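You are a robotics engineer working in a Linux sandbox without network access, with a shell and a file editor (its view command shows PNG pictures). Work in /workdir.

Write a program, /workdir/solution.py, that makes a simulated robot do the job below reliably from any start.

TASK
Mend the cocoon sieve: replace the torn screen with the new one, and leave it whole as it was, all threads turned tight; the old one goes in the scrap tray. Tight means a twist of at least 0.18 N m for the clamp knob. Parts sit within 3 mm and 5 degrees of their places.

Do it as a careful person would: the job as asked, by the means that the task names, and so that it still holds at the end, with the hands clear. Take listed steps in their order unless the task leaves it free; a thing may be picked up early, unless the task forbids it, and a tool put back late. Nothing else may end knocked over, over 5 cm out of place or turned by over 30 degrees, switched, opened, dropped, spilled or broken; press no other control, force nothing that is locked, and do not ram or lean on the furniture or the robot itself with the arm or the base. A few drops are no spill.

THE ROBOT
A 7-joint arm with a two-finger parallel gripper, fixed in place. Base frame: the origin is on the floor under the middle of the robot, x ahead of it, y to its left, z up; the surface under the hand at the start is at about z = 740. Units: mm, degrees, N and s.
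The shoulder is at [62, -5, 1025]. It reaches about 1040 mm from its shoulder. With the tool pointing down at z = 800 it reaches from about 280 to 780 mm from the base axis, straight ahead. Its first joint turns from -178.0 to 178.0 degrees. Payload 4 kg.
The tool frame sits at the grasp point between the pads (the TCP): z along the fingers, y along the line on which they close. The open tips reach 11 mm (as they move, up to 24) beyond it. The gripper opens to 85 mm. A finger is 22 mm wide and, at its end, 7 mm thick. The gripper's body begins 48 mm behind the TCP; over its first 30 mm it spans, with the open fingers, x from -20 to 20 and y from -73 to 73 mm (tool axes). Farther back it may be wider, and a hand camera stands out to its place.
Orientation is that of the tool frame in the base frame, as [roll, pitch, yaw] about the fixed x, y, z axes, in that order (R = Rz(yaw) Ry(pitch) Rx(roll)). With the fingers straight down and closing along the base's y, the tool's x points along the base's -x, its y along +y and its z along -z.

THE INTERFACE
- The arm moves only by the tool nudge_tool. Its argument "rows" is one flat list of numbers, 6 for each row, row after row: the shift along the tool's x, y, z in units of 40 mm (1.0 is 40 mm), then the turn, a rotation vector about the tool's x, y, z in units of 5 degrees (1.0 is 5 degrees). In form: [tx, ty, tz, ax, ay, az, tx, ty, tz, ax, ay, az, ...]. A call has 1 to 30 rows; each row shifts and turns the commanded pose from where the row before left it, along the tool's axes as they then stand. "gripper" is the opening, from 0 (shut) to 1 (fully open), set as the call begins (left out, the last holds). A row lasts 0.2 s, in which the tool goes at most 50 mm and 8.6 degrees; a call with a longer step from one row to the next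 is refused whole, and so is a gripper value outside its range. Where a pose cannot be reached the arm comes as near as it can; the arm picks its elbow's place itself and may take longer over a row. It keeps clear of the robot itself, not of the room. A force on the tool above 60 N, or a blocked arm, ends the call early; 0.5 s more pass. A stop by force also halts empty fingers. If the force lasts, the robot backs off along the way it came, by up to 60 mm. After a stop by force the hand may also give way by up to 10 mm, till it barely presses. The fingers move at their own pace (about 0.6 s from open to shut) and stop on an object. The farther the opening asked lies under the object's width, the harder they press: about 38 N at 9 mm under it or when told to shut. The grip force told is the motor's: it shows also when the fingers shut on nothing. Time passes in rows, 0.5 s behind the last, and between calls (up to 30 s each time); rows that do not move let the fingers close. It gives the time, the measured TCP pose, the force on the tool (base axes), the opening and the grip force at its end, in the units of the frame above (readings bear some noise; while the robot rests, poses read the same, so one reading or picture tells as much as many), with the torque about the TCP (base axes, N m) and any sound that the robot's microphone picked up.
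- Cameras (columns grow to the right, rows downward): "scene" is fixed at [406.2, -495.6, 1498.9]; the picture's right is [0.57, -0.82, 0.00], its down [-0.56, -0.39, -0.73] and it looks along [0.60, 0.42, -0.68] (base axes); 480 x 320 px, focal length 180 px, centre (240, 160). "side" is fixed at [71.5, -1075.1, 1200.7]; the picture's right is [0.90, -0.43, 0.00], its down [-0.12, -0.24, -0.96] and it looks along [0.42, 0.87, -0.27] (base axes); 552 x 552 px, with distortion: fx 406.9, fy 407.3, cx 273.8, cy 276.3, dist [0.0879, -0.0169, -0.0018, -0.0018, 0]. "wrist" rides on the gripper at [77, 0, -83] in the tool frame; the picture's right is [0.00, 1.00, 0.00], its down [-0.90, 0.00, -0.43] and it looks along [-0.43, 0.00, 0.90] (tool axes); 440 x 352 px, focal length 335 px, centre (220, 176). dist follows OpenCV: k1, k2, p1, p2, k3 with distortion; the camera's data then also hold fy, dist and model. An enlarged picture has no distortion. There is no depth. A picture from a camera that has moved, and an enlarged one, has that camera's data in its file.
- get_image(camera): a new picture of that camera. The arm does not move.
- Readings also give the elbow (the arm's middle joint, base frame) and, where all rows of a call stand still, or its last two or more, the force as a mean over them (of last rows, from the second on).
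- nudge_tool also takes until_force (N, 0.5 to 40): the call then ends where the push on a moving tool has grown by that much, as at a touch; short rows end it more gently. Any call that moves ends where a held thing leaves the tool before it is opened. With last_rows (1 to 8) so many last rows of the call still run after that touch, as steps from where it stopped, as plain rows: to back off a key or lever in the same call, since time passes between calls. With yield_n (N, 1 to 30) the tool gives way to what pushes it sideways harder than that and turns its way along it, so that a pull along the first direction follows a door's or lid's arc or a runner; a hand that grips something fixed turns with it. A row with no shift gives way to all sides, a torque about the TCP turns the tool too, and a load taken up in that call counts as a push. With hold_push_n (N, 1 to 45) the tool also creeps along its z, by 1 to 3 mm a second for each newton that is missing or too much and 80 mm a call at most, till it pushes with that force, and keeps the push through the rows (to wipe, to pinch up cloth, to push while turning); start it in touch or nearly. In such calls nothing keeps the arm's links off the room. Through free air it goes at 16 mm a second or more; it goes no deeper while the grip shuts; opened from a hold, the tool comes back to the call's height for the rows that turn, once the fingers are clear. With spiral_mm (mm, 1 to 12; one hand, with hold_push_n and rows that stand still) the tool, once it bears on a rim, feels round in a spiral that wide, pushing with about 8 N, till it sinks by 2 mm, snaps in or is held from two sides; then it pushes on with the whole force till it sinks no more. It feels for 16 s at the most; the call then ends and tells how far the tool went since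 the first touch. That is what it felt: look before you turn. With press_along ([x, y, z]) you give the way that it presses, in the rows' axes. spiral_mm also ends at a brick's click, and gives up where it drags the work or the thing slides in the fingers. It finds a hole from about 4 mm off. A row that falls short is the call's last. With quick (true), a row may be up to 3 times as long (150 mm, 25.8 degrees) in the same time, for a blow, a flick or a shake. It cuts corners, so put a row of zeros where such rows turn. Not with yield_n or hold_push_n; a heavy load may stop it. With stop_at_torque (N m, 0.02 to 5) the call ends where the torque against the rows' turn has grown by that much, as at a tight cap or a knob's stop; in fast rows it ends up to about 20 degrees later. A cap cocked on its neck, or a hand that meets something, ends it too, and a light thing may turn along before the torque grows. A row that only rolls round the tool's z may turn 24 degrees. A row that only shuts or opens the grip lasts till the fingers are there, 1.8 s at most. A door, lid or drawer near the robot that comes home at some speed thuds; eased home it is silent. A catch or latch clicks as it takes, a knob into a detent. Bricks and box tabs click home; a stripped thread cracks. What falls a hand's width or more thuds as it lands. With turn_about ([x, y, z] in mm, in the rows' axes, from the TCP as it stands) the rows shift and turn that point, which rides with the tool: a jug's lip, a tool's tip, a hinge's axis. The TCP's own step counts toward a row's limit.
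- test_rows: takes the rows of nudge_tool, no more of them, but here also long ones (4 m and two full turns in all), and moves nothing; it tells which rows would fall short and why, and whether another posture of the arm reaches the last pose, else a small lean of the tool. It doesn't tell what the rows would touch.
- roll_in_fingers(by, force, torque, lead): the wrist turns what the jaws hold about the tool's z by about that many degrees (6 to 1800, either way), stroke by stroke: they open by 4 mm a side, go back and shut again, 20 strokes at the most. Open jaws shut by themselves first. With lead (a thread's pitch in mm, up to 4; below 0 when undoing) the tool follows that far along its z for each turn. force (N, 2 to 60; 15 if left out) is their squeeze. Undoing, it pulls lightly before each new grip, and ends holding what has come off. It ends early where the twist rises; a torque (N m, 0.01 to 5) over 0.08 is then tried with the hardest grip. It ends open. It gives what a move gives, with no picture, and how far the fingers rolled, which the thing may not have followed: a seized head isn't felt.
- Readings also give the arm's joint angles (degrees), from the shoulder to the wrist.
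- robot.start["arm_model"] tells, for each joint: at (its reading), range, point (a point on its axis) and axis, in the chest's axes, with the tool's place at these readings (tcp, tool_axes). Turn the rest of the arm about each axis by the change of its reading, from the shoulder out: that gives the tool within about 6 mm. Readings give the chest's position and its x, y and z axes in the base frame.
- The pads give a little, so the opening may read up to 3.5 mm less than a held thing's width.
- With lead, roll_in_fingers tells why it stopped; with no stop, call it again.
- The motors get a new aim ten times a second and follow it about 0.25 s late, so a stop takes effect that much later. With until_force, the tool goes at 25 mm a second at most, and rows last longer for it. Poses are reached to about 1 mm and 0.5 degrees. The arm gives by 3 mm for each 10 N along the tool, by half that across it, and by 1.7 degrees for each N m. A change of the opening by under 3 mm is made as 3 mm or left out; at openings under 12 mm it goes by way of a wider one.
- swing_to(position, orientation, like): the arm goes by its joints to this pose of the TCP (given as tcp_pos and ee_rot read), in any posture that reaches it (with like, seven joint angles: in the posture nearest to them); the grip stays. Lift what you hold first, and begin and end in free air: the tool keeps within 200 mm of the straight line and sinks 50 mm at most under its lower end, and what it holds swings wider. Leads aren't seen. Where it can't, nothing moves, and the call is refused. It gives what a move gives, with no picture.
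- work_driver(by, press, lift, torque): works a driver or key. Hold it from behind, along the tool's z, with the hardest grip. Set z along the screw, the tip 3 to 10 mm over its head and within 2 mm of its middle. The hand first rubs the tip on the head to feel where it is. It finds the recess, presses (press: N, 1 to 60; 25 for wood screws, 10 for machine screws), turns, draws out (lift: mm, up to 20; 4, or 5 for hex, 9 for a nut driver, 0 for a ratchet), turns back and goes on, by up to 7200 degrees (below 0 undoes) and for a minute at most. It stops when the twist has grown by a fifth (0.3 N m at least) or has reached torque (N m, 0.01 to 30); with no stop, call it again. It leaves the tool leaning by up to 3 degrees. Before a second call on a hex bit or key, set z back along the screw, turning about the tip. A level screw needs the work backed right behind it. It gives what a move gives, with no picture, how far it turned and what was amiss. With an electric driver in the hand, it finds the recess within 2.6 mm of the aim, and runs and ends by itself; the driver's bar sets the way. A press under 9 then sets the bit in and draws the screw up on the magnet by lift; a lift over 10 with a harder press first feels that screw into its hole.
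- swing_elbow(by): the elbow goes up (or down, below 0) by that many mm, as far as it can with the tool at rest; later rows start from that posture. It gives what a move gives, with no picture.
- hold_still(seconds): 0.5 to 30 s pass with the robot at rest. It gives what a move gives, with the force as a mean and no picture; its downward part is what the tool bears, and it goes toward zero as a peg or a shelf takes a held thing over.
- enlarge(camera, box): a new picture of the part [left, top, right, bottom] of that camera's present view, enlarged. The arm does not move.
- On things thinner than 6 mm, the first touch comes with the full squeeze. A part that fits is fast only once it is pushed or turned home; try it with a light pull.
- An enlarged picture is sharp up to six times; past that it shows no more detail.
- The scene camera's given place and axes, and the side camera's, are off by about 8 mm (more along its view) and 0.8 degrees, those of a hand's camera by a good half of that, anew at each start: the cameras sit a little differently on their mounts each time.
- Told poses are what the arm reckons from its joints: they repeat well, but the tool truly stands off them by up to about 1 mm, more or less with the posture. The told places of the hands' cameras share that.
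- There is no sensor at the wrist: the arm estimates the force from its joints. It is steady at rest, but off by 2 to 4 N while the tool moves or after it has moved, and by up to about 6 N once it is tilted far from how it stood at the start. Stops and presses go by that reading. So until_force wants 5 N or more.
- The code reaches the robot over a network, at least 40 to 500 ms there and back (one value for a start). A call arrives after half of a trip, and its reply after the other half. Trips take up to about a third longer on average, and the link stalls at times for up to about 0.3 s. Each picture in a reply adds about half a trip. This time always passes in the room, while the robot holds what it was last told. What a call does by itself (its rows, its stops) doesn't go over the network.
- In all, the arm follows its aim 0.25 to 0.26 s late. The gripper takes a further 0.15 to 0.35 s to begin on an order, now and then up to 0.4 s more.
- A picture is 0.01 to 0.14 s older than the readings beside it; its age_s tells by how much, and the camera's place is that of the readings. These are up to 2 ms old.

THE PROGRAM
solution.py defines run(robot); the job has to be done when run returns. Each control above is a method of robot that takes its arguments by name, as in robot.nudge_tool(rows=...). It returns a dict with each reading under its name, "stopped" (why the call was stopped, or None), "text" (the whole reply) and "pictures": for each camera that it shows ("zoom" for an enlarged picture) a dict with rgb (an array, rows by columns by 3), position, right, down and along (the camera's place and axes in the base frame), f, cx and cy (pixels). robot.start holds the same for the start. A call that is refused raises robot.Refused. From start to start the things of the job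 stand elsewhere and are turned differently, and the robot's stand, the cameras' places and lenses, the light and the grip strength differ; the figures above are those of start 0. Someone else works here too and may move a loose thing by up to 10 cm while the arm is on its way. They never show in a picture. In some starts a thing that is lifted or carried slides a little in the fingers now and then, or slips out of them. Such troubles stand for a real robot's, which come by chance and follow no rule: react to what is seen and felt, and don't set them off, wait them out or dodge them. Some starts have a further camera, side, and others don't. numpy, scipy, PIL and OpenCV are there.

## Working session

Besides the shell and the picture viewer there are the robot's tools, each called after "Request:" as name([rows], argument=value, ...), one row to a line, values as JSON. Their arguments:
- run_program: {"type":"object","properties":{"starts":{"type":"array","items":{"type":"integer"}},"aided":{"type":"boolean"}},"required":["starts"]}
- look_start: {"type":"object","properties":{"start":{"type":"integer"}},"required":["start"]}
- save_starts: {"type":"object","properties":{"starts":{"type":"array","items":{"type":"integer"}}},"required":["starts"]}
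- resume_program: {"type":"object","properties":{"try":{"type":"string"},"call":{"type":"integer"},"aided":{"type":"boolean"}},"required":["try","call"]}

Start 0 reads:
time: 0.0
tcp_pos: [377.9, 261.7, 1082.4]
ee_rot: [180.0, 0.0, 180.0]
force: [0.0, 0.0, 0.0]
moment: [0.0, 0.0, 0.0]
width: 85.2
grasp_force: 0.0
joint angles: [27.5, 14.6, -15.7, 83.4, 4.0, 82.6, 136.8]
elbow: [154.9, 43.0, 1432.1]
chest position: [0.0, -0.1, 1024.7]
chest axes: [[1.0, 0.0004, 0.0], [-0.0004, 1.0, 0.0], [0.0, 0.0, 1.0]]
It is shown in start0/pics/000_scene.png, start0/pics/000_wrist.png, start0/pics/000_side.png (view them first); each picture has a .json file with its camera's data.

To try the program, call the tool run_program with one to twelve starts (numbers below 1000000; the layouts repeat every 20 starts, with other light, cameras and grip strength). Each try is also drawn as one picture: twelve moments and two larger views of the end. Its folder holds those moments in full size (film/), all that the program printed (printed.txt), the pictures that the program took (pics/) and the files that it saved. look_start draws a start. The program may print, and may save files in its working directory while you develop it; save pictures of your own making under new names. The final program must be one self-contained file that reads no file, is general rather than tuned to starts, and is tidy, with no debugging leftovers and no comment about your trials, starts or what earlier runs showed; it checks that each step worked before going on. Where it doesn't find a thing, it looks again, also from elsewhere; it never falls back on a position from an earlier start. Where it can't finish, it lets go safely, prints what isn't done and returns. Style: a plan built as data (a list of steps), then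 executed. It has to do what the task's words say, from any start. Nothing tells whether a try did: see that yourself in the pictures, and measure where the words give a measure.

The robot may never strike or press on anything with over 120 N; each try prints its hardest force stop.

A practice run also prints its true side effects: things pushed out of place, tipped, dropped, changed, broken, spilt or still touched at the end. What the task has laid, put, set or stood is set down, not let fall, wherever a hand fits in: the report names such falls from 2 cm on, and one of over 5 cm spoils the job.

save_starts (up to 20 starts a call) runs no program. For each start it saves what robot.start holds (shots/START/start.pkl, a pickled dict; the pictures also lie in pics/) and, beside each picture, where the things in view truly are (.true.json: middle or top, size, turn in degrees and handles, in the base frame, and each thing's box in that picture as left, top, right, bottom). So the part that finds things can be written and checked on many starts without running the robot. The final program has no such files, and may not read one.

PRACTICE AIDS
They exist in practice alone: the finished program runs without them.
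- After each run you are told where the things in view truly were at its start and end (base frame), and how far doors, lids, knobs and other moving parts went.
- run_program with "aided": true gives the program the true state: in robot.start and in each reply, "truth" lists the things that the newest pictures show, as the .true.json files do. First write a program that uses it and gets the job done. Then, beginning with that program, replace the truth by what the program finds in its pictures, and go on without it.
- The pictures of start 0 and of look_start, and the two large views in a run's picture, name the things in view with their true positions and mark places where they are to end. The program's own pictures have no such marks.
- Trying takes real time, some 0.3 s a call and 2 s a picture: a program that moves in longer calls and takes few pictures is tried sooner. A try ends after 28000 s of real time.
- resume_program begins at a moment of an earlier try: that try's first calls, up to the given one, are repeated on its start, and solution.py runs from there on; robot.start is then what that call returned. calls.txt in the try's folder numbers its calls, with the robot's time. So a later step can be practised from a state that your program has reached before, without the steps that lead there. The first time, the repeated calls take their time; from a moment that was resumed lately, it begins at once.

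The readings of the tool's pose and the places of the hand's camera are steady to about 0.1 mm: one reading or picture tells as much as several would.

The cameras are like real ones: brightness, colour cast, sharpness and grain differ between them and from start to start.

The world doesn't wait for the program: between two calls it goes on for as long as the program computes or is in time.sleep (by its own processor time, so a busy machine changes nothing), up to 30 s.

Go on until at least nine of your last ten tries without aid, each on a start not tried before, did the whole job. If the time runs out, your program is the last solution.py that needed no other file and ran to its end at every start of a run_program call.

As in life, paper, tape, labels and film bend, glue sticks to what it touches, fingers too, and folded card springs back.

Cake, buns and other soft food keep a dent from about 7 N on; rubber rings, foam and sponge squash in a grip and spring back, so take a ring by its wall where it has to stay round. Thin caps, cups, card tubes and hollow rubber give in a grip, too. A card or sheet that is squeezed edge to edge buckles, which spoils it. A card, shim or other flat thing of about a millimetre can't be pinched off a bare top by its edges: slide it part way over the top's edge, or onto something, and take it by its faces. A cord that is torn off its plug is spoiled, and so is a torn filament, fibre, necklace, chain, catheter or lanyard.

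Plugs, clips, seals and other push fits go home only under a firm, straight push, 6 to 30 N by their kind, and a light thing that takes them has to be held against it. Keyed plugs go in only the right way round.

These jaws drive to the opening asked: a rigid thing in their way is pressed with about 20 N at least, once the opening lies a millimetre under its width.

```bash
cd /workdir; ls -laR . | head -50; cat start0/pics/*.json
```

```text
.:
total 16
drwxr-xr-x  4 agent agent 4096 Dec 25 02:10 .
drwxr-xr-x 22 root  root  4096 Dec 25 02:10 ..
drwxr-xr-x  2 agent agent 4096 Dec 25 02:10 pics
drwxr-xr-x  3 agent agent 4096 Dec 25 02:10 start0

./pics:
total 8
drwxr-xr-x 2 agent agent 4096 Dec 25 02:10 .
drwxr-xr-x 4 agent agent 4096 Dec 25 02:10 ..

./start0:
total 12
drwxr-xr-x 3 agent agent 4096 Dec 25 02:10 .
drwxr-xr-x 4 agent agent 4096 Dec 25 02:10 ..
drwxr-xr-x 2 agent agent 4096 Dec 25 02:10 pics

./start0/pics:
total 940
drwxr-xr-x 2 agent agent   4096 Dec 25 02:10 .
drwxr-xr-x 3 agent agent   4096 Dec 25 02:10 ..
-rw-r--r-- 1 agent agent    196 Jan  1  1970 000_scene.json
-rw-r--r-- 1 agent agent 243136 Jan  1  1970 000_scene.png
-rw-r--r-- 1 agent agent    277 Jan  1  1970 000_side.json
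-rw-r--r-- 1 agent agent 469225 Jan  1  1970 000_side.png
-rw-r--r-- 1 agent agent    193 Jan  1  1970 000_wrist.json
-rw-r--r-- 1 agent agent 221212 Jan  1  1970 000_wrist.png
{"position": [406.2, -495.6, 1498.9], "right": [0.5737, -0.8191, 0.0], "down": [-0.5589, -0.3915, -0.731], "along": [0.5988, 0.4193, -0.6824], "f": 180.1, "cx": 240.0, "cy": 160.0, "age_s": 0.093}{"position": [71.5, -1075.1, 1200.7], "right": [0.9023, -0.4312, 0.0], "down": [-0.1165, -0.2438, -0.9628], "along": [0.4152, 0.8687, -0.2702], "f": 406.9, "cx": 273.8, "cy": 276.3, "fy": 407.3, "dist": [0.0879, -0.0169, -0.0018, -0.0018, 0], "model": "radial", "age_s": 0.087}{"position": [300.5, 261.7, 1165.0], "right": [-0.0004, 1.0, 0.0001], "down": [0.9031, 0.0004, 0.4294], "along": [0.4294, 0.0003, -0.9031], "f": 334.9, "cx": 220.0, "cy": 176.0, "age_s": 0.044}
```

View /workdir/start0/pics/000_scene.png

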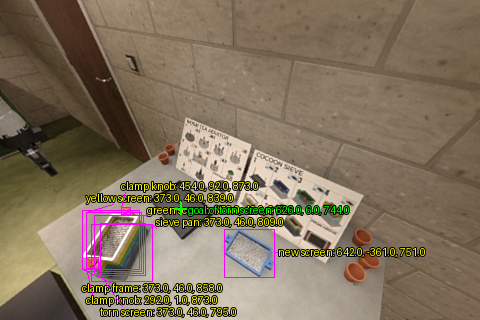

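View /workdir/start0/pics/000_wrist.png

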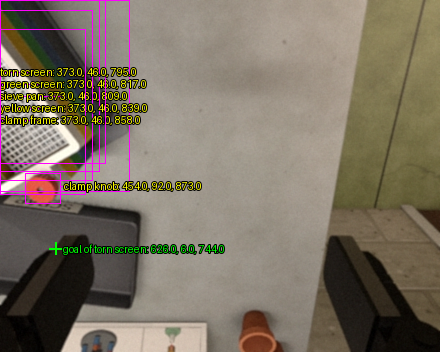

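View /workdir/start0/pics/000_side.png

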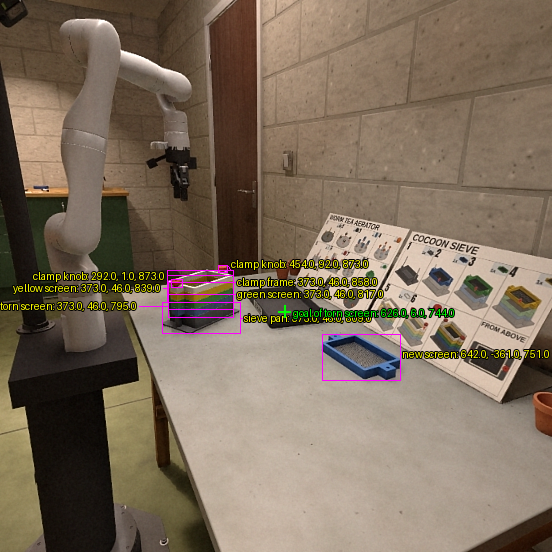

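Request:
save_starts(starts=[0,1,2,3,4,5,6,7,8,9,10,11,12,13,14,15,16,17,18,19])

```text
shots/0: start.pkl, pics/000_scene.true.json, pics/000_wrist.true.json, pics/000_side.true.json
shots/1: start.pkl, pics/000_scene.true.json, pics/000_wrist.true.json, pics/000_side.true.json
shots/2: start.pkl, pics/000_scene.true.json, pics/000_wrist.true.json, pics/000_side.true.json
shots/3: start.pkl, pics/000_scene.true.json, pics/000_wrist.true.json, pics/000_side.true.json
shots/4: start.pkl, pics/000_scene.true.json, pics/000_wrist.true.json, pics/000_side.true.json
shots/5: start.pkl, pics/000_scene.true.json, pics/000_wrist.true.json, pics/000_side.true.json
shots/6: start.pkl, pics/000_scene.true.json, pics/000_wrist.true.json, pics/000_side.true.json
shots/7: start.pkl, pics/000_scene.true.json, pics/000_wrist.true.json, pics/000_side.true.json
shots/8: start.pkl, pics/000_scene.true.json, pics/000_wrist.true.json, pics/000_side.true.json
shots/9: start.pkl, pics/000_scene.true.json, pics/000_wrist.true.json, pics/000_side.true.json
shots/10: start.pkl, pics/000_scene.true.json, pics/000_wrist.true.json, pics/000_side.true.json
shots/11: start.pkl, pics/000_scene.true.json, pics/000_wrist.true.json, pics/000_side.true.json
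shots/12: start.pkl, pics/000_scene.true.json, pics/000_wrist.true.json, pics/000_side.true.json
shots/13: start.pkl, pics/000_scene.true.json, pics/000_wrist.true.json, pics/000_side.true.json
shots/14: start.pkl, pics/000_scene.true.json, pics/000_wrist.true.json, pics/000_side.true.json
shots/15: start.pkl, pics/000_scene.true.json, pics/000_wrist.true.json, pics/000_side.true.json
shots/16: start.pkl, pics/000_scene.true.json, pics/000_wrist.true.json, pics/000_side.true.json
shots/17: start.pkl, pics/000_scene.true.json, pics/000_wrist.true.json, pics/000_side.true.json
shots/18: start.pkl, pics/000_scene.true.json, pics/000_wrist.true.json, pics/000_side.true.json
shots/19: start.pkl, pics/000_scene.true.json, pics/000_wrist.true.json, pics/000_side.true.json
```

```bash
cd /workdir; ls -R shots | head -40; cat shots/0/pics/*scene*.true.json; nproc; free -g; python3 -c "import cv2,scipy,numpy;print(cv2.__version__,scipy.__version__,numpy.__version__)"; python3 --version; pip list 2>/dev/null
```

```text
shots:
0
1
10
11
12
13
14
15
16
17
18
19
2
3
4
5
6
7
8
9

shots/0:
pics
start.pkl

shots/0/pics:
000_scene.json
000_scene.png
000_scene.true.json
000_side.json
000_side.png
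000_side.true.json
000_wrist.json
000_wrist.png
000_wrist.true.json

shots/1:
pics
start.pkl
{"time_s": 0.0, "things": [{"name": "sieve pan", "centre": [373.0, 46.0, 809.0], "size": [214.0, 118.0, 138.0], "yaw": -151.0, "tilt": 0, "foot_top_z": [740.0, 878.0], "box": [91, 224, 152, 281]}, {"name": "new screen", "centre": [642.0, -361.0, 751.0], "size": [208.0, 110.0, 22.0], "yaw": -86.0, "tilt": 0, "foot_top_z": [740.0, 762.0], "box": [224, 229, 274, 277]}, {"name": "green screen", "centre": [373.0, 46.0, 817.0], "size": [208.0, 110.0, 22.0], "yaw": -151.0, "tilt": 0, "foot_top_z": [806.0, 828.0], "box": [94, 215, 143, 273]}, {"name": "yellow screen", "centre": [373.0, 46.0, 839.0], "size": [208.0, 110.0, 22.0], "yaw": -151.0, "tilt": 0, "foot_top_z": [828.0, 850.0], "box": [86, 212, 141, 271]}, {"name": "clamp frame", "centre": [373.0, 46.0, 858.0], "size": [208.0, 110.0, 16.0], "yaw": -151.0, "tilt": 0, "foot_top_z": [850.0, 866.0], "box": [82, 210, 139, 269]}, {"name": "clamp knob", "centre": [454.0, 92.0, 873.0], "size": [28.0, 28.0, 15.0], "yaw": -151.0, "tilt": 0, "foot_top_z": [866.0, 881.0], "box": [121, 207, 130, 214]}, {"name": "clamp knob", "centre": [292.0, 1.0, 873.0], "size": [28.0, 28.0, 15.0], "yaw": -151.0, "tilt": 0, "foot_top_z": [866.0, 881.0], "box": [86, 257, 98, 268]}, {"name": "torn screen", "centre": [373.0, 46.0, 795.0], "size": [208.0, 110.0, 22.0], "yaw": -151.0, "tilt": 0, "foot_top_z": [784.0, 806.0], "box": [100, 223, 145, 275]}, {"name": "scrap tray", "top": [626.0, 6.0, 744.0], "size": [260.0, 160.0], "yaw": -99.0}]}2
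               total        used        free      shared  buff/cache   available
Mem:               3           0           3           0           0           3
Swap:              0           0           0
4.12.0 1.16.1 2.3.5
Python 3.13.15
```

```bash
cd /workdir; cat > summ.py <<'E'
import json,pickle,glob,numpy as np
for s in range(20):
    st=pickle.load(open(f'shots/{s}/start.pkl','rb'))
    print('==',s,st['tcp_pos'],st['ee_rot'],list(st['pictures'].keys()), st.get('chest position',st.get('chest_position')))
    seen={}
    for f in sorted(glob.glob(f'shots/{s}/pics/*.true.json')):
        for t in json.load(open(f))['things']:
            k=(t['name'],tuple(t.get('centre',t.get('top'))))
            seen.setdefault(k,(t,[]))[1].append(f.split('_')[-1][:2])
    for k,(t,c) in seen.items():
        print('   ',k,t['size'],t['yaw'],t.get('foot_top_z'),c)
st=pickle.load(open(f'shots/0/start.pkl','rb'))
for k,v in st.items():
    if k!='pictures': print(k,':',v)
E
python3 summ.py
```

```text
== 0 [377.9, 261.7, 1082.4] [180.0, 0.0, 180.0] ['scene', 'wrist', 'side'] [0.0, -0.1, 1024.7]
    ('sieve pan', (373.0, 46.0, 809.0)) [214.0, 118.0, 138.0] -151.0 [740.0, 878.0] ['sc', 'si', 'wr']
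    ('new screen', (642.0, -361.0, 751.0)) [208.0, 110.0, 22.0] -86.0 [740.0, 762.0] ['sc', 'si', 'wr']
    ('green screen', (373.0, 46.0, 817.0)) [208.0, 110.0, 22.0] -151.0 [806.0, 828.0] ['sc', 'si', 'wr']
    ('yellow screen', (373.0, 46.0, 839.0)) [208.0, 110.0, 22.0] -151.0 [828.0, 850.0] ['sc', 'si', 'wr']
    ('clamp frame', (373.0, 46.0, 858.0)) [208.0, 110.0, 16.0] -151.0 [850.0, 866.0] ['sc', 'si', 'wr']
    ('clamp knob', (454.0, 92.0, 873.0)) [28.0, 28.0, 15.0] -151.0 [866.0, 881.0] ['sc', 'si', 'wr']
    ('clamp knob', (292.0, 1.0, 873.0)) [28.0, 28.0, 15.0] -151.0 [866.0, 881.0] ['sc', 'si', 'wr']
    ('torn screen', (373.0, 46.0, 795.0)) [208.0, 110.0, 22.0] -151.0 [784.0, 806.0] ['sc', 'si', 'wr']
    ('scrap tray', (626.0, 6.0, 744.0)) [260.0, 160.0] -99.0 None ['sc', 'si', 'wr']
== 1 [459.9, 3.6, 1079.7] [-180.0, 0.0, -179.9] ['scene', 'wrist', 'side'] [-0.0, 0.1, 1024.9]
    ('sieve pan', (663.0, -157.0, 809.0)) [214.0, 118.0, 138.0] 173.0 [740.0, 878.0] ['sc', 'si', 'wr']
    ('new screen', (738.0, -347.0, 751.0)) [208.0, 110.0, 22.0] -85.0 [740.0, 762.0] ['sc', 'si', 'wr']
    ('green screen', (663.0, -157.0, 817.0)) [208.0, 110.0, 22.0] 173.0 [806.0, 828.0] ['sc', 'si', 'wr']
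    ('yellow screen', (663.0, -157.0, 839.0)) [208.0, 110.0, 22.0] 173.0 [828.0, 850.0] ['sc', 'si', 'wr']
    ('clamp frame', (663.0, -157.0, 858.0)) [208.0, 110.0, 16.0] 173.0 [850.0, 866.0] ['sc', 'si', 'wr']
    ('clamp knob', (755.0, -169.0, 873.0)) [28.0, 28.0, 15.0] 173.0 [866.0, 881.0] ['sc', 'si', 'wr']
    ('clamp knob', (570.0, -145.0, 873.0)) [28.0, 28.0, 15.0] 173.0 [866.0, 881.0] ['sc', 'si', 'wr']
    ('torn screen', (663.0, -157.0, 795.0)) [208.0, 110.0, 22.0] 173.0 [784.0, 806.0] ['sc', 'si', 'wr']
    ('scrap tray', (715.0, 128.0, 744.0)) [260.0, 160.0] -85.0 None ['sc', 'si', 'wr']
    ('scrap tray', (715.0, 128.0, 757.0)) [270.0, 170.0, 35.0] -85.0 [740.0, 775.0] ['sc', 'si', 'wr']
== 2 [158.1, -341.6, 1135.3] [-180.0, 0.0, -179.9] ['scene', 'wrist', 'side'] [0.0, -0.1, 1024.8]
    ('sieve pan', (543.0, -275.0, 809.0)) [214.0, 118.0, 138.0] -164.0 [740.0, 878.0] ['sc', 'si', 'wr']
    ('new screen', (745.0, -567.0, 751.0)) [208.0, 110.0, 22.0] -98.0 [740.0, 762.0] ['sc', 'si', 'wr']
    ('green screen', (543.0, -275.0, 817.0)) [208.0, 110.0, 22.0] -164.0 [806.0, 828.0] ['sc', 'si', 'wr']
    ('yellow screen', (543.0, -275.0, 839.0)) [208.0, 110.0, 22.0] -164.0 [828.0, 850.0] ['sc', 'si', 'wr']
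    ('clamp frame', (543.0, -275.0, 858.0)) [208.0, 110.0, 16.0] -164.0 [850.0, 866.0] ['sc', 'si', 'wr']
    ('clamp knob', (632.0, -249.0, 873.0)) [28.0, 28.0, 15.0] -164.0 [866.0, 881.0] ['sc', 'si', 'wr']
    ('clamp knob', (453.0, -300.0, 873.0)) [28.0, 28.0, 15.0] -164.0 [866.0, 881.0] ['sc', 'si', 'wr']
    ('torn screen', (543.0, -275.0, 795.0)) [208.0, 110.0, 22.0] -164.0 [784.0, 806.0] ['sc', 'si', 'wr']
    ('scrap tray', (653.0, 71.0, 744.0)) [260.0, 160.0] -108.0 None ['sc', 'si', 'wr']
== 3 [499.9, -169.1, 1045.7] [180.0, 0.0, -180.0] ['scene', 'wrist', 'side'] [0.0, -0.1, 1024.8]
    ('sieve pan', (464.0, -22.0, 809.0)) [214.0, 118.0, 138.0] -177.0 [740.0, 878.0] ['sc', 'si', 'wr']
    ('new screen', (698.0, -537.0, 751.0)) [208.0, 110.0, 22.0] -90.0 [740.0, 762.0] ['sc', 'si', 'wr']
    ('green screen', (464.0, -22.0, 817.0)) [208.0, 110.0, 22.0] -177.0 [806.0, 828.0] ['sc', 'si', 'wr']
    ('yellow screen', (464.0, -22.0, 839.0)) [208.0, 110.0, 22.0] -177.0 [828.0, 850.0] ['sc', 'si', 'wr']
    ('clamp frame', (464.0, -22.0, 858.0)) [208.0, 110.0, 16.0] -177.0 [850.0, 866.0] ['sc', 'si', 'wr']
    ('clamp knob', (557.0, -17.0, 873.0)) [28.0, 28.0, 15.0] -177.0 [866.0, 881.0] ['sc', 'si', 'wr']
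    ('clamp knob', (371.0, -27.0, 873.0)) [28.0, 28.0, 15.0] -177.0 [866.0, 881.0] ['sc', 'si', 'wr']
    ('torn screen', (464.0, -22.0, 795.0)) [208.0, 110.0, 22.0] -177.0 [784.0, 806.0] ['sc', 'si', 'wr']
    ('scrap tray', (710.0, -4.0, 744.0)) [260.0, 160.0] -86.0 None ['sc', 'si', 'wr']
    ('scrap tray', (710.0, -4.0, 757.0)) [270.0, 170.0, 35.0] -86.0 [740.0, 775.0] ['sc', 'si', 'wr']
== 4 [451.2, 89.7, 1059.9] [180.0, 0.0, 180.0] ['scene', 'wrist', 'side'] [0.1, -0.0, 1024.7]
    ('sieve pan', (552.0, 131.0, 809.0)) [214.0, 118.0, 138.0] 170.0 [740.0, 878.0] ['sc', 'si', 'wr']
    ('new screen', (739.0, -338.0, 751.0)) [208.0, 110.0, 22.0] -103.0 [740.0, 762.0] ['sc', 'si', 'wr']
    ('green screen', (552.0, 131.0, 817.0)) [208.0, 110.0, 22.0] 170.0 [806.0, 828.0] ['sc', 'si', 'wr']
    ('yellow screen', (552.0, 131.0, 839.0)) [208.0, 110.0, 22.0] 170.0 [828.0, 850.0] ['sc', 'si', 'wr']
    ('clamp frame', (552.0, 131.0, 858.0)) [208.0, 110.0, 16.0] 170.0 [850.0, 866.0] ['sc', 'si', 'wr']
    ('clamp knob', (644.0, 116.0, 873.0)) [28.0, 28.0, 15.0] 170.0 [866.0, 881.0] ['sc', 'si', 'wr']
    ('clamp knob', (461.0, 147.0, 873.0)) [28.0, 28.0, 15.0] 170.0 [866.0, 881.0] ['sc', 'si', 'wr']
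    ('torn screen', (552.0, 131.0, 795.0)) [208.0, 110.0, 22.0] 170.0 [784.0, 806.0] ['sc', 'si', 'wr']
    ('scrap tray', (782.0, 130.0, 744.0)) [260.0, 160.0] -90.0 None ['sc', 'si', 'wr']
== 5 [448.3, 102.4, 1077.3] [-180.0, 0.0, -179.9] ['scene', 'wrist', 'side'] [-0.1, -0.0, 1025.0]
    ('sieve pan', (460.0, -119.0, 809.0)) [214.0, 118.0, 138.0] -172.0 [740.0, 878.0] ['sc', 'si', 'wr']
    ('new screen', (693.0, -477.0, 751.0)) [208.0, 110.0, 22.0] -91.0 [740.0, 762.0] ['sc', 'si', 'wr']
    ('green screen', (460.0, -119.0, 817.0)) [208.0, 110.0, 22.0] -172.0 [806.0, 828.0] ['sc', 'si', 'wr']
    ('yellow screen', (460.0, -119.0, 839.0)) [208.0, 110.0, 22.0] -172.0 [828.0, 850.0] ['sc', 'si', 'wr']
    ('clamp frame', (460.0, -119.0, 858.0)) [208.0, 110.0, 16.0] -172.0 [850.0, 866.0] ['sc', 'si', 'wr']
    ('clamp knob', (552.0, -107.0, 873.0)) [28.0, 28.0, 15.0] -172.0 [866.0, 881.0] ['sc', 'si', 'wr']
    ('clamp knob', (368.0, -132.0, 873.0)) [28.0, 28.0, 15.0] -172.0 [866.0, 881.0] ['sc', 'si', 'wr']
    ('torn screen', (460.0, -119.0, 795.0)) [208.0, 110.0, 22.0] -172.0 [784.0, 806.0] ['sc', 'si', 'wr']
    ('scrap tray', (683.0, -14.0, 744.0)) [260.0, 160.0] -89.0 None ['sc', 'si', 'wr']
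    ('scrap tray', (683.0, -14.0, 757.0)) [270.0, 170.0, 35.0] -89.0 [740.0, 775.0] ['sc', 'si', 'wr']
== 6 [436.8, 144.2, 1053.5] [-180.0, 0.1, 180.0] ['scene', 'wrist', 'side'] [-0.0, -0.1, 1024.9]
    ('sieve pan', (494.0, -147.0, 809.0)) [214.0, 118.0, 138.0] -147.0 [740.0, 878.0] ['sc', 'si', 'wr']
    ('new screen', (768.0, -472.0, 751.0)) [208.0, 110.0, 22.0] -91.0 [740.0, 762.0] ['sc', 'si', 'wr']
    ('green screen', (494.0, -147.0, 817.0)) [208.0, 110.0, 22.0] -147.0 [806.0, 828.0] ['sc', 'si', 'wr']
    ('yellow screen', (494.0, -147.0, 839.0)) [208.0, 110.0, 22.0] -147.0 [828.0, 850.0] ['sc', 'si', 'wr']
    ('clamp frame', (494.0, -147.0, 858.0)) [208.0, 110.0, 16.0] -147.0 [850.0, 866.0] ['sc', 'si', 'wr']
    ('clamp knob', (572.0, -97.0, 873.0)) [28.0, 28.0, 15.0] -147.0 [866.0, 881.0] ['sc', 'si', 'wr']
    ('clamp knob', (415.0, -198.0, 873.0)) [28.0, 28.0, 15.0] -147.0 [866.0, 881.0] ['sc', 'si', 'wr']
    ('torn screen', (494.0, -147.0, 795.0)) [208.0, 110.0, 22.0] -147.0 [784.0, 806.0] ['sc', 'si', 'wr']
    ('scrap tray', (755.0, 32.0, 744.0)) [260.0, 160.0] -105.0 None ['sc', 'si', 'wr']
== 7 [469.2, 274.2, 1065.9] [179.9, 0.0, -179.9] ['scene', 'wrist', 'side'] [-0.1, -0.0, 1024.8]
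    ('sieve pan', (563.0, 51.0, 809.0)) [214.0, 118.0, 138.0] -171.0 [740.0, 878.0] ['sc', 'si', 'wr']
    ('new screen', (814.0, -463.0, 751.0)) [208.0, 110.0, 22.0] -97.0 [740.0, 762.0] ['sc', 'si', 'wr']
    ('green screen', (563.0, 51.0, 817.0)) [208.0, 110.0, 22.0] -171.0 [806.0, 828.0] ['sc', 'si', 'wr']
    ('yellow screen', (563.0, 51.0, 839.0)) [208.0, 110.0, 22.0] -171.0 [828.0, 850.0] ['sc', 'si', 'wr']
    ('clamp frame', (563.0, 51.0, 858.0)) [208.0, 110.0, 16.0] -171.0 [850.0, 866.0] ['sc', 'si', 'wr']
    ('clamp knob', (655.0, 66.0, 873.0)) [28.0, 28.0, 15.0] -171.0 [866.0, 881.0] ['sc', 'si', 'wr']
    ('clamp knob', (471.0, 37.0, 873.0)) [28.0, 28.0, 15.0] -171.0 [866.0, 881.0] ['sc', 'si', 'wr']
    ('torn screen', (563.0, 51.0, 795.0)) [208.0, 110.0, 22.0] -171.0 [784.0, 806.0] ['sc', 'si', 'wr']
    ('scrap tray', (800.0, 102.0, 744.0)) [260.0, 160.0] -86.0 None ['sc', 'si', 'wr']
== 8 [277.8, -253.7, 1138.8] [180.0, 0.0, -180.0] ['scene', 'wrist', 'side'] [0.1, -0.0, 1024.8]
    ('sieve pan', (495.0, -49.0, 809.0)) [214.0, 118.0, 138.0] 167.0 [740.0, 878.0] ['sc', 'si', 'wr']
    ('new screen', (741.0, -483.0, 751.0)) [208.0, 110.0, 22.0] -90.0 [740.0, 762.0] ['sc', 'si', 'wr']
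    ('green screen', (495.0, -49.0, 817.0)) [208.0, 110.0, 22.0] 167.0 [806.0, 828.0] ['sc', 'si', 'wr']
    ('yellow screen', (495.0, -49.0, 839.0)) [208.0, 110.0, 22.0] 167.0 [828.0, 850.0] ['sc', 'si', 'wr']
    ('clamp frame', (495.0, -49.0, 858.0)) [208.0, 110.0, 16.0] 167.0 [850.0, 866.0] ['sc', 'si', 'wr']
    ('clamp knob', (586.0, -70.0, 873.0)) [28.0, 28.0, 15.0] 167.0 [866.0, 881.0] ['sc', 'si', 'wr']
    ('clamp knob', (404.0, -28.0, 873.0)) [28.0, 28.0, 15.0] 167.0 [866.0, 881.0] ['sc', 'si', 'wr']
    ('torn screen', (495.0, -49.0, 795.0)) [208.0, 110.0, 22.0] 167.0 [784.0, 806.0] ['sc', 'si', 'wr']
    ('scrap tray', (745.0, -84.0, 744.0)) [260.0, 160.0] -102.0 None ['sc', 'si', 'wr']
== 9 [237.6, 290.9, 1113.5] [-179.9, -0.1, -180.0] ['scene', 'wrist', 'side'] [0.2, 0.0, 1024.8]
    ('sieve pan', (438.0, 37.0, 809.0)) [214.0, 118.0, 138.0] -144.0 [740.0, 878.0] ['sc', 'si', 'wr']
    ('new screen', (724.0, -408.0, 751.0)) [208.0, 110.0, 22.0] -93.0 [740.0, 762.0] ['sc', 'si', 'wr']
    ('green screen', (438.0, 37.0, 817.0)) [208.0, 110.0, 22.0] -144.0 [806.0, 828.0] ['sc', 'si', 'wr']
    ('yellow screen', (438.0, 37.0, 839.0)) [208.0, 110.0, 22.0] -144.0 [828.0, 850.0] ['sc', 'si', 'wr']
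    ('clamp frame', (438.0, 37.0, 858.0)) [208.0, 110.0, 16.0] -144.0 [850.0, 866.0] ['sc', 'si', 'wr']
    ('clamp knob', (513.0, 92.0, 873.0)) [28.0, 28.0, 15.0] -144.0 [866.0, 881.0] ['sc', 'si', 'wr']
    ('clamp knob', (363.0, -18.0, 873.0)) [28.0, 28.0, 15.0] -144.0 [866.0, 881.0] ['sc', 'si', 'wr']
    ('torn screen', (438.0, 37.0, 795.0)) [208.0, 110.0, 22.0] -144.0 [784.0, 806.0] ['sc', 'si', 'wr']
    ('scrap tray', (710.0, 148.0, 744.0)) [260.0, 160.0] -86.0 None ['sc', 'si', 'wr']
== 10 [317.0, -326.6, 1125.9] [179.9, 0.0, -180.0] ['scene', 'wrist', 'side'] [0.2, -0.1, 1024.9]
    ('sieve pan', (544.0, -287.0, 809.0)) [214.0, 118.0, 138.0] 135.0 [740.0, 878.0] ['sc', 'si', 'wr']
    ('new screen', (625.0, -535.0, 751.0)) [208.0, 110.0, 22.0] -85.0 [740.0, 762.0] ['sc', 'si', 'wr']
    ('green screen', (544.0, -287.0, 817.0)) [208.0, 110.0, 22.0] 135.0 [806.0, 828.0] ['sc', 'si', 'wr']
    ('yellow screen', (544.0, -287.0, 839.0)) [208.0, 110.0, 22.0] 135.0 [828.0, 850.0] ['sc', 'si', 'wr']
    ('clamp frame', (544.0, -287.0, 858.0)) [208.0, 110.0, 16.0] 135.0 [850.0, 866.0] ['sc', 'si', 'wr']
    ('clamp knob', (609.0, -353.0, 873.0)) [28.0, 28.0, 15.0] 135.0 [866.0, 881.0] ['sc', 'si', 'wr']
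    ('clamp knob', (478.0, -221.0, 873.0)) [28.0, 28.0, 15.0] 135.0 [866.0, 881.0] ['sc', 'si', 'wr']
    ('torn screen', (544.0, -287.0, 795.0)) [208.0, 110.0, 22.0] 135.0 [784.0, 806.0] ['sc', 'si', 'wr']
    ('scrap tray', (618.0, 53.0, 744.0)) [260.0, 160.0] -100.0 None ['sc', 'si', 'wr']
== 11 [177.2, -387.1, 1119.2] [-180.0, 0.1, 179.9] ['scene', 'wrist', 'side'] [0.0, -0.0, 1024.8]
    ('sieve pan', (690.0, -298.0, 809.0)) [214.0, 118.0, 138.0] 177.0 [740.0, 878.0] ['sc', 'si', 'wr']
    ('new screen', (846.0, -588.0, 751.0)) [208.0, 110.0, 22.0] -98.0 [740.0, 762.0] ['sc', 'si', 'wr']
    ('green screen', (690.0, -298.0, 817.0)) [208.0, 110.0, 22.0] 177.0 [806.0, 828.0] ['sc', 'si', 'wr']
    ('yellow screen', (690.0, -298.0, 839.0)) [208.0, 110.0, 22.0] 177.0 [828.0, 850.0] ['sc', 'si', 'wr']
    ('clamp frame', (690.0, -298.0, 858.0)) [208.0, 110.0, 16.0] 177.0 [850.0, 866.0] ['sc', 'si', 'wr']
    ('clamp knob', (783.0, -303.0, 873.0)) [28.0, 28.0, 15.0] 177.0 [866.0, 881.0] ['sc', 'si', 'wr']
    ('clamp knob', (597.0, -292.0, 873.0)) [28.0, 28.0, 15.0] 177.0 [866.0, 881.0] ['sc', 'si', 'wr']
    ('torn screen', (690.0, -298.0, 795.0)) [208.0, 110.0, 22.0] 177.0 [784.0, 806.0] ['sc', 'si', 'wr']
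    ('scrap tray', (740.0, -1.0, 744.0)) [260.0, 160.0] -111.0 None ['sc', 'si', 'wr']
== 12 [474.6, 265.0, 1054.2] [-180.0, 0.0, 180.0] ['scene', 'wrist', 'side'] [0.0, 0.0, 1024.9]
    ('sieve pan', (366.0, -66.0, 809.0)) [214.0, 118.0, 138.0] -129.0 [740.0, 878.0] ['sc', 'si', 'wr']
    ('new screen', (706.0, -408.0, 751.0)) [208.0, 110.0, 22.0] -91.0 [740.0, 762.0] ['sc', 'si', 'wr']
    ('green screen', (366.0, -66.0, 817.0)) [208.0, 110.0, 22.0] -129.0 [806.0, 828.0] ['sc', 'si', 'wr']
    ('yellow screen', (366.0, -66.0, 839.0)) [208.0, 110.0, 22.0] -129.0 [828.0, 850.0] ['sc', 'si', 'wr']
    ('clamp frame', (366.0, -66.0, 858.0)) [208.0, 110.0, 16.0] -129.0 [850.0, 866.0] ['sc', 'si', 'wr']
    ('clamp knob', (424.0, 7.0, 873.0)) [28.0, 28.0, 15.0] -129.0 [866.0, 881.0] ['sc', 'si', 'wr']
    ('clamp knob', (307.0, -138.0, 873.0)) [28.0, 28.0, 15.0] -129.0 [866.0, 881.0] ['sc', 'si', 'wr']
    ('torn screen', (366.0, -66.0, 795.0)) [208.0, 110.0, 22.0] -129.0 [784.0, 806.0] ['sc', 'si', 'wr']
    ('scrap tray', (645.0, -67.0, 744.0)) [260.0, 160.0] -64.0 None ['sc', 'si', 'wr']
== 13 [481.9, -250.8, 1048.7] [-180.0, 0.0, -180.0] ['scene', 'wrist', 'side'] [0.1, 0.1, 1024.8]
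    ('sieve pan', (339.0, 55.0, 809.0)) [214.0, 118.0, 138.0] -139.0 [740.0, 878.0] ['sc', 'si', 'wr']
    ('new screen', (699.0, -376.0, 751.0)) [208.0, 110.0, 22.0] -93.0 [740.0, 762.0] ['sc', 'si', 'wr']
    ('green screen', (339.0, 55.0, 817.0)) [208.0, 110.0, 22.0] -139.0 [806.0, 828.0] ['sc', 'si', 'wr']
    ('yellow screen', (339.0, 55.0, 839.0)) [208.0, 110.0, 22.0] -139.0 [828.0, 850.0] ['sc', 'si', 'wr']
    ('clamp frame', (339.0, 55.0, 858.0)) [208.0, 110.0, 16.0] -139.0 [850.0, 866.0] ['sc', 'si', 'wr']
    ('clamp knob', (410.0, 116.0, 873.0)) [28.0, 28.0, 15.0] -139.0 [866.0, 881.0] ['sc', 'si', 'wr']
    ('clamp knob', (269.0, -5.0, 873.0)) [28.0, 28.0, 15.0] -139.0 [866.0, 881.0] ['sc', 'si', 'wr']
    ('torn screen', (339.0, 55.0, 795.0)) [208.0, 110.0, 22.0] -139.0 [784.0, 806.0] ['sc', 'si', 'wr']
    ('scrap tray', (614.0, -7.0, 744.0)) [260.0, 160.0] -82.0 None ['sc', 'si', 'wr']
    ('scrap tray', (614.0, -7.0, 757.0)) [270.0, 170.0, 35.0] -82.0 [740.0, 775.0] ['sc', 'si', 'wr']
== 14 [188.5, -419.2, 1038.9] [-180.0, 0.0, 180.0] ['scene', 'wrist', 'side'] [0.1, 0.0, 1024.7]
    ('sieve pan', (535.0, -262.0, 809.0)) [214.0, 118.0, 138.0] 152.0 [740.0, 878.0] ['sc', 'si', 'wr']
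    ('new screen', (644.0, -510.0, 751.0)) [208.0, 110.0, 22.0] -81.0 [740.0, 762.0] ['sc', 'si', 'wr']
    ('green screen', (535.0, -262.0, 817.0)) [208.0, 110.0, 22.0] 152.0 [806.0, 828.0] ['sc', 'si', 'wr']
    ('yellow screen', (535.0, -262.0, 839.0)) [208.0, 110.0, 22.0] 152.0 [828.0, 850.0] ['sc', 'si', 'wr']
    ('clamp frame', (535.0, -262.0, 858.0)) [208.0, 110.0, 16.0] 152.0 [850.0, 866.0] ['sc', 'si', 'wr']
    ('clamp knob', (618.0, -305.0, 873.0)) [28.0, 28.0, 15.0] 152.0 [866.0, 881.0] ['sc', 'si', 'wr']
    ('clamp knob', (453.0, -219.0, 873.0)) [28.0, 28.0, 15.0] 152.0 [866.0, 881.0] ['sc', 'si', 'wr']
    ('torn screen', (535.0, -262.0, 795.0)) [208.0, 110.0, 22.0] 152.0 [784.0, 806.0] ['sc', 'si', 'wr']
    ('scrap tray', (648.0, 34.0, 744.0)) [260.0, 160.0] -84.0 None ['sc', 'si', 'wr']
== 15 [451.7, -85.7, 1086.4] [180.0, 0.0, 180.0] ['scene', 'wrist', 'side'] [-0.0, -0.0, 1024.8]
    ('sieve pan', (646.0, -199.0, 809.0)) [214.0, 118.0, 138.0] 173.0 [740.0, 878.0] ['sc', 'si', 'wr']
    ('new screen', (728.0, -447.0, 751.0)) [208.0, 110.0, 22.0] -94.0 [740.0, 762.0] ['sc', 'si', 'wr']
    ('green screen', (646.0, -199.0, 817.0)) [208.0, 110.0, 22.0] 173.0 [806.0, 828.0] ['sc', 'si', 'wr']
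    ('yellow screen', (646.0, -199.0, 839.0)) [208.0, 110.0, 22.0] 173.0 [828.0, 850.0] ['sc', 'si', 'wr']
    ('clamp frame', (646.0, -199.0, 858.0)) [208.0, 110.0, 16.0] 173.0 [850.0, 866.0] ['sc', 'si', 'wr']
    ('clamp knob', (738.0, -210.0, 873.0)) [28.0, 28.0, 15.0] 173.0 [866.0, 881.0] ['sc', 'si', 'wr']
    ('clamp knob', (553.0, -188.0, 873.0)) [28.0, 28.0, 15.0] 173.0 [866.0, 881.0] ['sc', 'si', 'wr']
    ('torn screen', (646.0, -199.0, 795.0)) [208.0, 110.0, 22.0] 173.0 [784.0, 806.0] ['sc', 'si', 'wr']
    ('scrap tray', (697.0, 100.0, 744.0)) [260.0, 160.0] -91.0 None ['sc', 'si', 'wr']
== 16 [437.1, -322.6, 1090.3] [180.0, 0.1, 180.0] ['scene', 'wrist', 'side'] [-0.3, -0.1, 1024.9]
    ('sieve pan', (664.0, -136.0, 809.0)) [214.0, 118.0, 138.0] 166.0 [740.0, 878.0] ['sc', 'si', 'wr']
    ('new screen', (757.0, -390.0, 751.0)) [208.0, 110.0, 22.0] -83.0 [740.0, 762.0] ['sc', 'si', 'wr']
    ('green screen', (664.0, -136.0, 817.0)) [208.0, 110.0, 22.0] 166.0 [806.0, 828.0] ['sc', 'si', 'wr']
    ('yellow screen', (664.0, -136.0, 839.0)) [208.0, 110.0, 22.0] 166.0 [828.0, 850.0] ['sc', 'si', 'wr']
    ('clamp frame', (664.0, -136.0, 858.0)) [208.0, 110.0, 16.0] 166.0 [850.0, 866.0] ['sc', 'si', 'wr']
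    ('clamp knob', (754.0, -158.0, 873.0)) [28.0, 28.0, 15.0] 166.0 [866.0, 881.0] ['sc', 'si', 'wr']
    ('clamp knob', (574.0, -114.0, 873.0)) [28.0, 28.0, 15.0] 166.0 [866.0, 881.0] ['sc', 'si', 'wr']
    ('torn screen', (664.0, -136.0, 795.0)) [208.0, 110.0, 22.0] 166.0 [784.0, 806.0] ['sc', 'si', 'wr']
    ('scrap tray', (712.0, 169.0, 744.0)) [260.0, 160.0] -103.0 None ['sc', 'si', 'wr']
== 17 [363.5, 224.2, 1144.1] [180.0, 0.0, 180.0] ['scene', 'wrist', 'side'] [0.1, 0.1, 1024.9]
    ('sieve pan', (549.0, -152.0, 809.0)) [214.0, 118.0, 138.0] -169.0 [740.0, 878.0] ['sc', 'si', 'wr']
    ('new screen', (741.0, -402.0, 751.0)) [208.0, 110.0, 22.0] -96.0 [740.0, 762.0] ['sc', 'si', 'wr']
    ('green screen', (549.0, -152.0, 817.0)) [208.0, 110.0, 22.0] -169.0 [806.0, 828.0] ['sc', 'si', 'wr']
    ('yellow screen', (549.0, -152.0, 839.0)) [208.0, 110.0, 22.0] -169.0 [828.0, 850.0] ['sc', 'si', 'wr']
    ('clamp frame', (549.0, -152.0, 858.0)) [208.0, 110.0, 16.0] -169.0 [850.0, 866.0] ['sc', 'si', 'wr']
    ('clamp knob', (640.0, -135.0, 873.0)) [28.0, 28.0, 15.0] -169.0 [866.0, 881.0] ['sc', 'si', 'wr']
    ('clamp knob', (457.0, -169.0, 873.0)) [28.0, 28.0, 15.0] -169.0 [866.0, 881.0] ['sc', 'si', 'wr']
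    ('torn screen', (549.0, -152.0, 795.0)) [208.0, 110.0, 22.0] -169.0 [784.0, 806.0] ['sc', 'si', 'wr']
    ('scrap tray', (695.0, 110.0, 744.0)) [260.0, 160.0] -72.0 None ['sc', 'si', 'wr']
== 18 [448.6, 101.0, 1096.2] [180.0, 0.0, -179.9] ['scene', 'wrist', 'side'] [-0.0, 0.0, 1024.6]
    ('sieve pan', (386.0, -256.0, 809.0)) [214.0, 118.0, 138.0] -128.0 [740.0, 878.0] ['sc', 'si', 'wr']
    ('new screen', (718.0, -476.0, 751.0)) [208.0, 110.0, 22.0] -83.0 [740.0, 762.0] ['sc', 'si', 'wr']
    ('green screen', (386.0, -256.0, 817.0)) [208.0, 110.0, 22.0] -128.0 [806.0, 828.0] ['sc', 'si', 'wr']
    ('yellow screen', (386.0, -256.0, 839.0)) [208.0, 110.0, 22.0] -128.0 [828.0, 850.0] ['sc', 'si', 'wr']
    ('clamp frame', (386.0, -256.0, 858.0)) [208.0, 110.0, 16.0] -128.0 [850.0, 866.0] ['sc', 'si', 'wr']
    ('clamp knob', (443.0, -182.0, 873.0)) [28.0, 28.0, 15.0] -128.0 [866.0, 881.0] ['sc', 'si', 'wr']
    ('clamp knob', (329.0, -330.0, 873.0)) [28.0, 28.0, 15.0] -128.0 [866.0, 881.0] ['sc', 'si', 'wr']
    ('torn screen', (386.0, -256.0, 795.0)) [208.0, 110.0, 22.0] -128.0 [784.0, 806.0] ['sc', 'si', 'wr']
    ('scrap tray', (686.0, 3.0, 744.0)) [260.0, 160.0] -106.0 None ['sc', 'si', 'wr']
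    ('scrap tray', (686.0, 3.0, 757.0)) [270.0, 170.0, 35.0] -106.0 [740.0, 775.0] ['sc', 'si', 'wr']
== 19 [304.4, -290.5, 1098.7] [180.0, 0.0, 180.0] ['scene', 'wrist', 'side'] [-0.1, 0.1, 1024.8]
    ('sieve pan', (442.0, -46.0, 809.0)) [214.0, 118.0, 138.0] -134.0 [740.0, 878.0] ['sc', 'si', 'wr']
    ('new screen', (791.0, -476.0, 751.0)) [208.0, 110.0, 22.0] -94.0 [740.0, 762.0] ['sc', 'si', 'wr']
    ('green screen', (442.0, -46.0, 817.0)) [208.0, 110.0, 22.0] -134.0 [806.0, 828.0] ['sc', 'si', 'wr']
    ('yellow screen', (442.0, -46.0, 839.0)) [208.0, 110.0, 22.0] -134.0 [828.0, 850.0] ['sc', 'si', 'wr']
    ('clamp frame', (442.0, -46.0, 858.0)) [208.0, 110.0, 16.0] -134.0 [850.0, 866.0] ['sc', 'si', 'wr']
    ('clamp knob', (506.0, 22.0, 873.0)) [28.0, 28.0, 15.0] -134.0 [866.0, 881.0] ['sc', 'si', 'wr']
    ('clamp knob', (378.0, -113.0, 873.0)) [28.0, 28.0, 15.0] -134.0 [866.0, 881.0] ['sc', 'si', 'wr']
    ('torn screen', (442.0, -46.0, 795.0)) [208.0, 110.0, 22.0] -134.0 [784.0, 806.0] ['sc', 'si', 'wr']
    ('scrap tray', (718.0, 49.0, 744.0)) [260.0, 160.0] -98.0 None ['sc', 'si', 'wr']
stopped : None
text : time: 0.0
tcp_pos: [377.9, 261.7, 1082.4]
ee_rot: [180.0, 0.0, 180.0]
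force: [0.0, 0.0, 0.0]
moment: [0.0, 0.0, 0.0]
width: 85.2
grasp_force: 0.0
joint angles: [27.5, 14.6, -15.7, 83.4, 4.0, 82.6, 136.8]
elbow: [154.9, 43.0, 1432.1]
chest position: [0.0, -0.1, 1024.7]
chest axes: [[1.0, 0.0004, 0.0], [-0.0004, 1.0, 0.0], [0.0, 0.0, 1.0]]
time : 0.0
tcp_pos : [377.9, 261.7, 1082.4]
ee_rot : [180.0, 0.0, 180.0]
force : [0.0, 0.0, 0.0]
moment : [0.0, 0.0, 0.0]
width : 85.2
grasp_force : 0.0
joint angles : [27.5, 14.6, -15.7, 83.4, 4.0, 82.6, 136.8]
elbow : [154.9, 43.0, 1432.1]
chest position : [0.0, -0.1, 1024.7]
chest axes : [[1.0, 0.0004, 0.0], [-0.0004, 1.0, 0.0], [0.0, 0.0, 1.0]]
arm_model : {'at': [27.5, 14.64, -15.68, 83.35, 3.95, 82.57, 136.8], 'range': [[-175.0, 175.0], [-126.0, 126.0], [-175.0, 175.0], [2.0, 145.0], [-175.0, 175.0], [-117.0, 117.0], [-175.0, 175.0]], 'point': [[60.0, 0.0, -128.4], [62.5, -4.8, 0.0], [112.6, 14.1, 203.6], [155.4, 43.3, 407.5], [301.8, 189.5, 380.9], [378.2, 261.6, 367.2], [378.0, 261.6, 199.7]], 'axis': [[0.0, 0.0, 1.0], [-0.4617, 0.8871, 0.0], [-0.2242, -0.1167, -0.9675], [-0.6765, 0.7333, 0.0683], [-0.7227, -0.6789, 0.1297], [-0.6846, 0.7289, 0.0], [0.0003, 0.0003, 1.0]], 'slides': [False, False, False, False, False, False, False], 'tcp': [378.0, 261.6, 57.7], 'tool_axes': [[-1.0, 0.0, 0.0003], [0.0, 1.0, -0.0003], [-0.0003, -0.0003, -1.0]]}
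```

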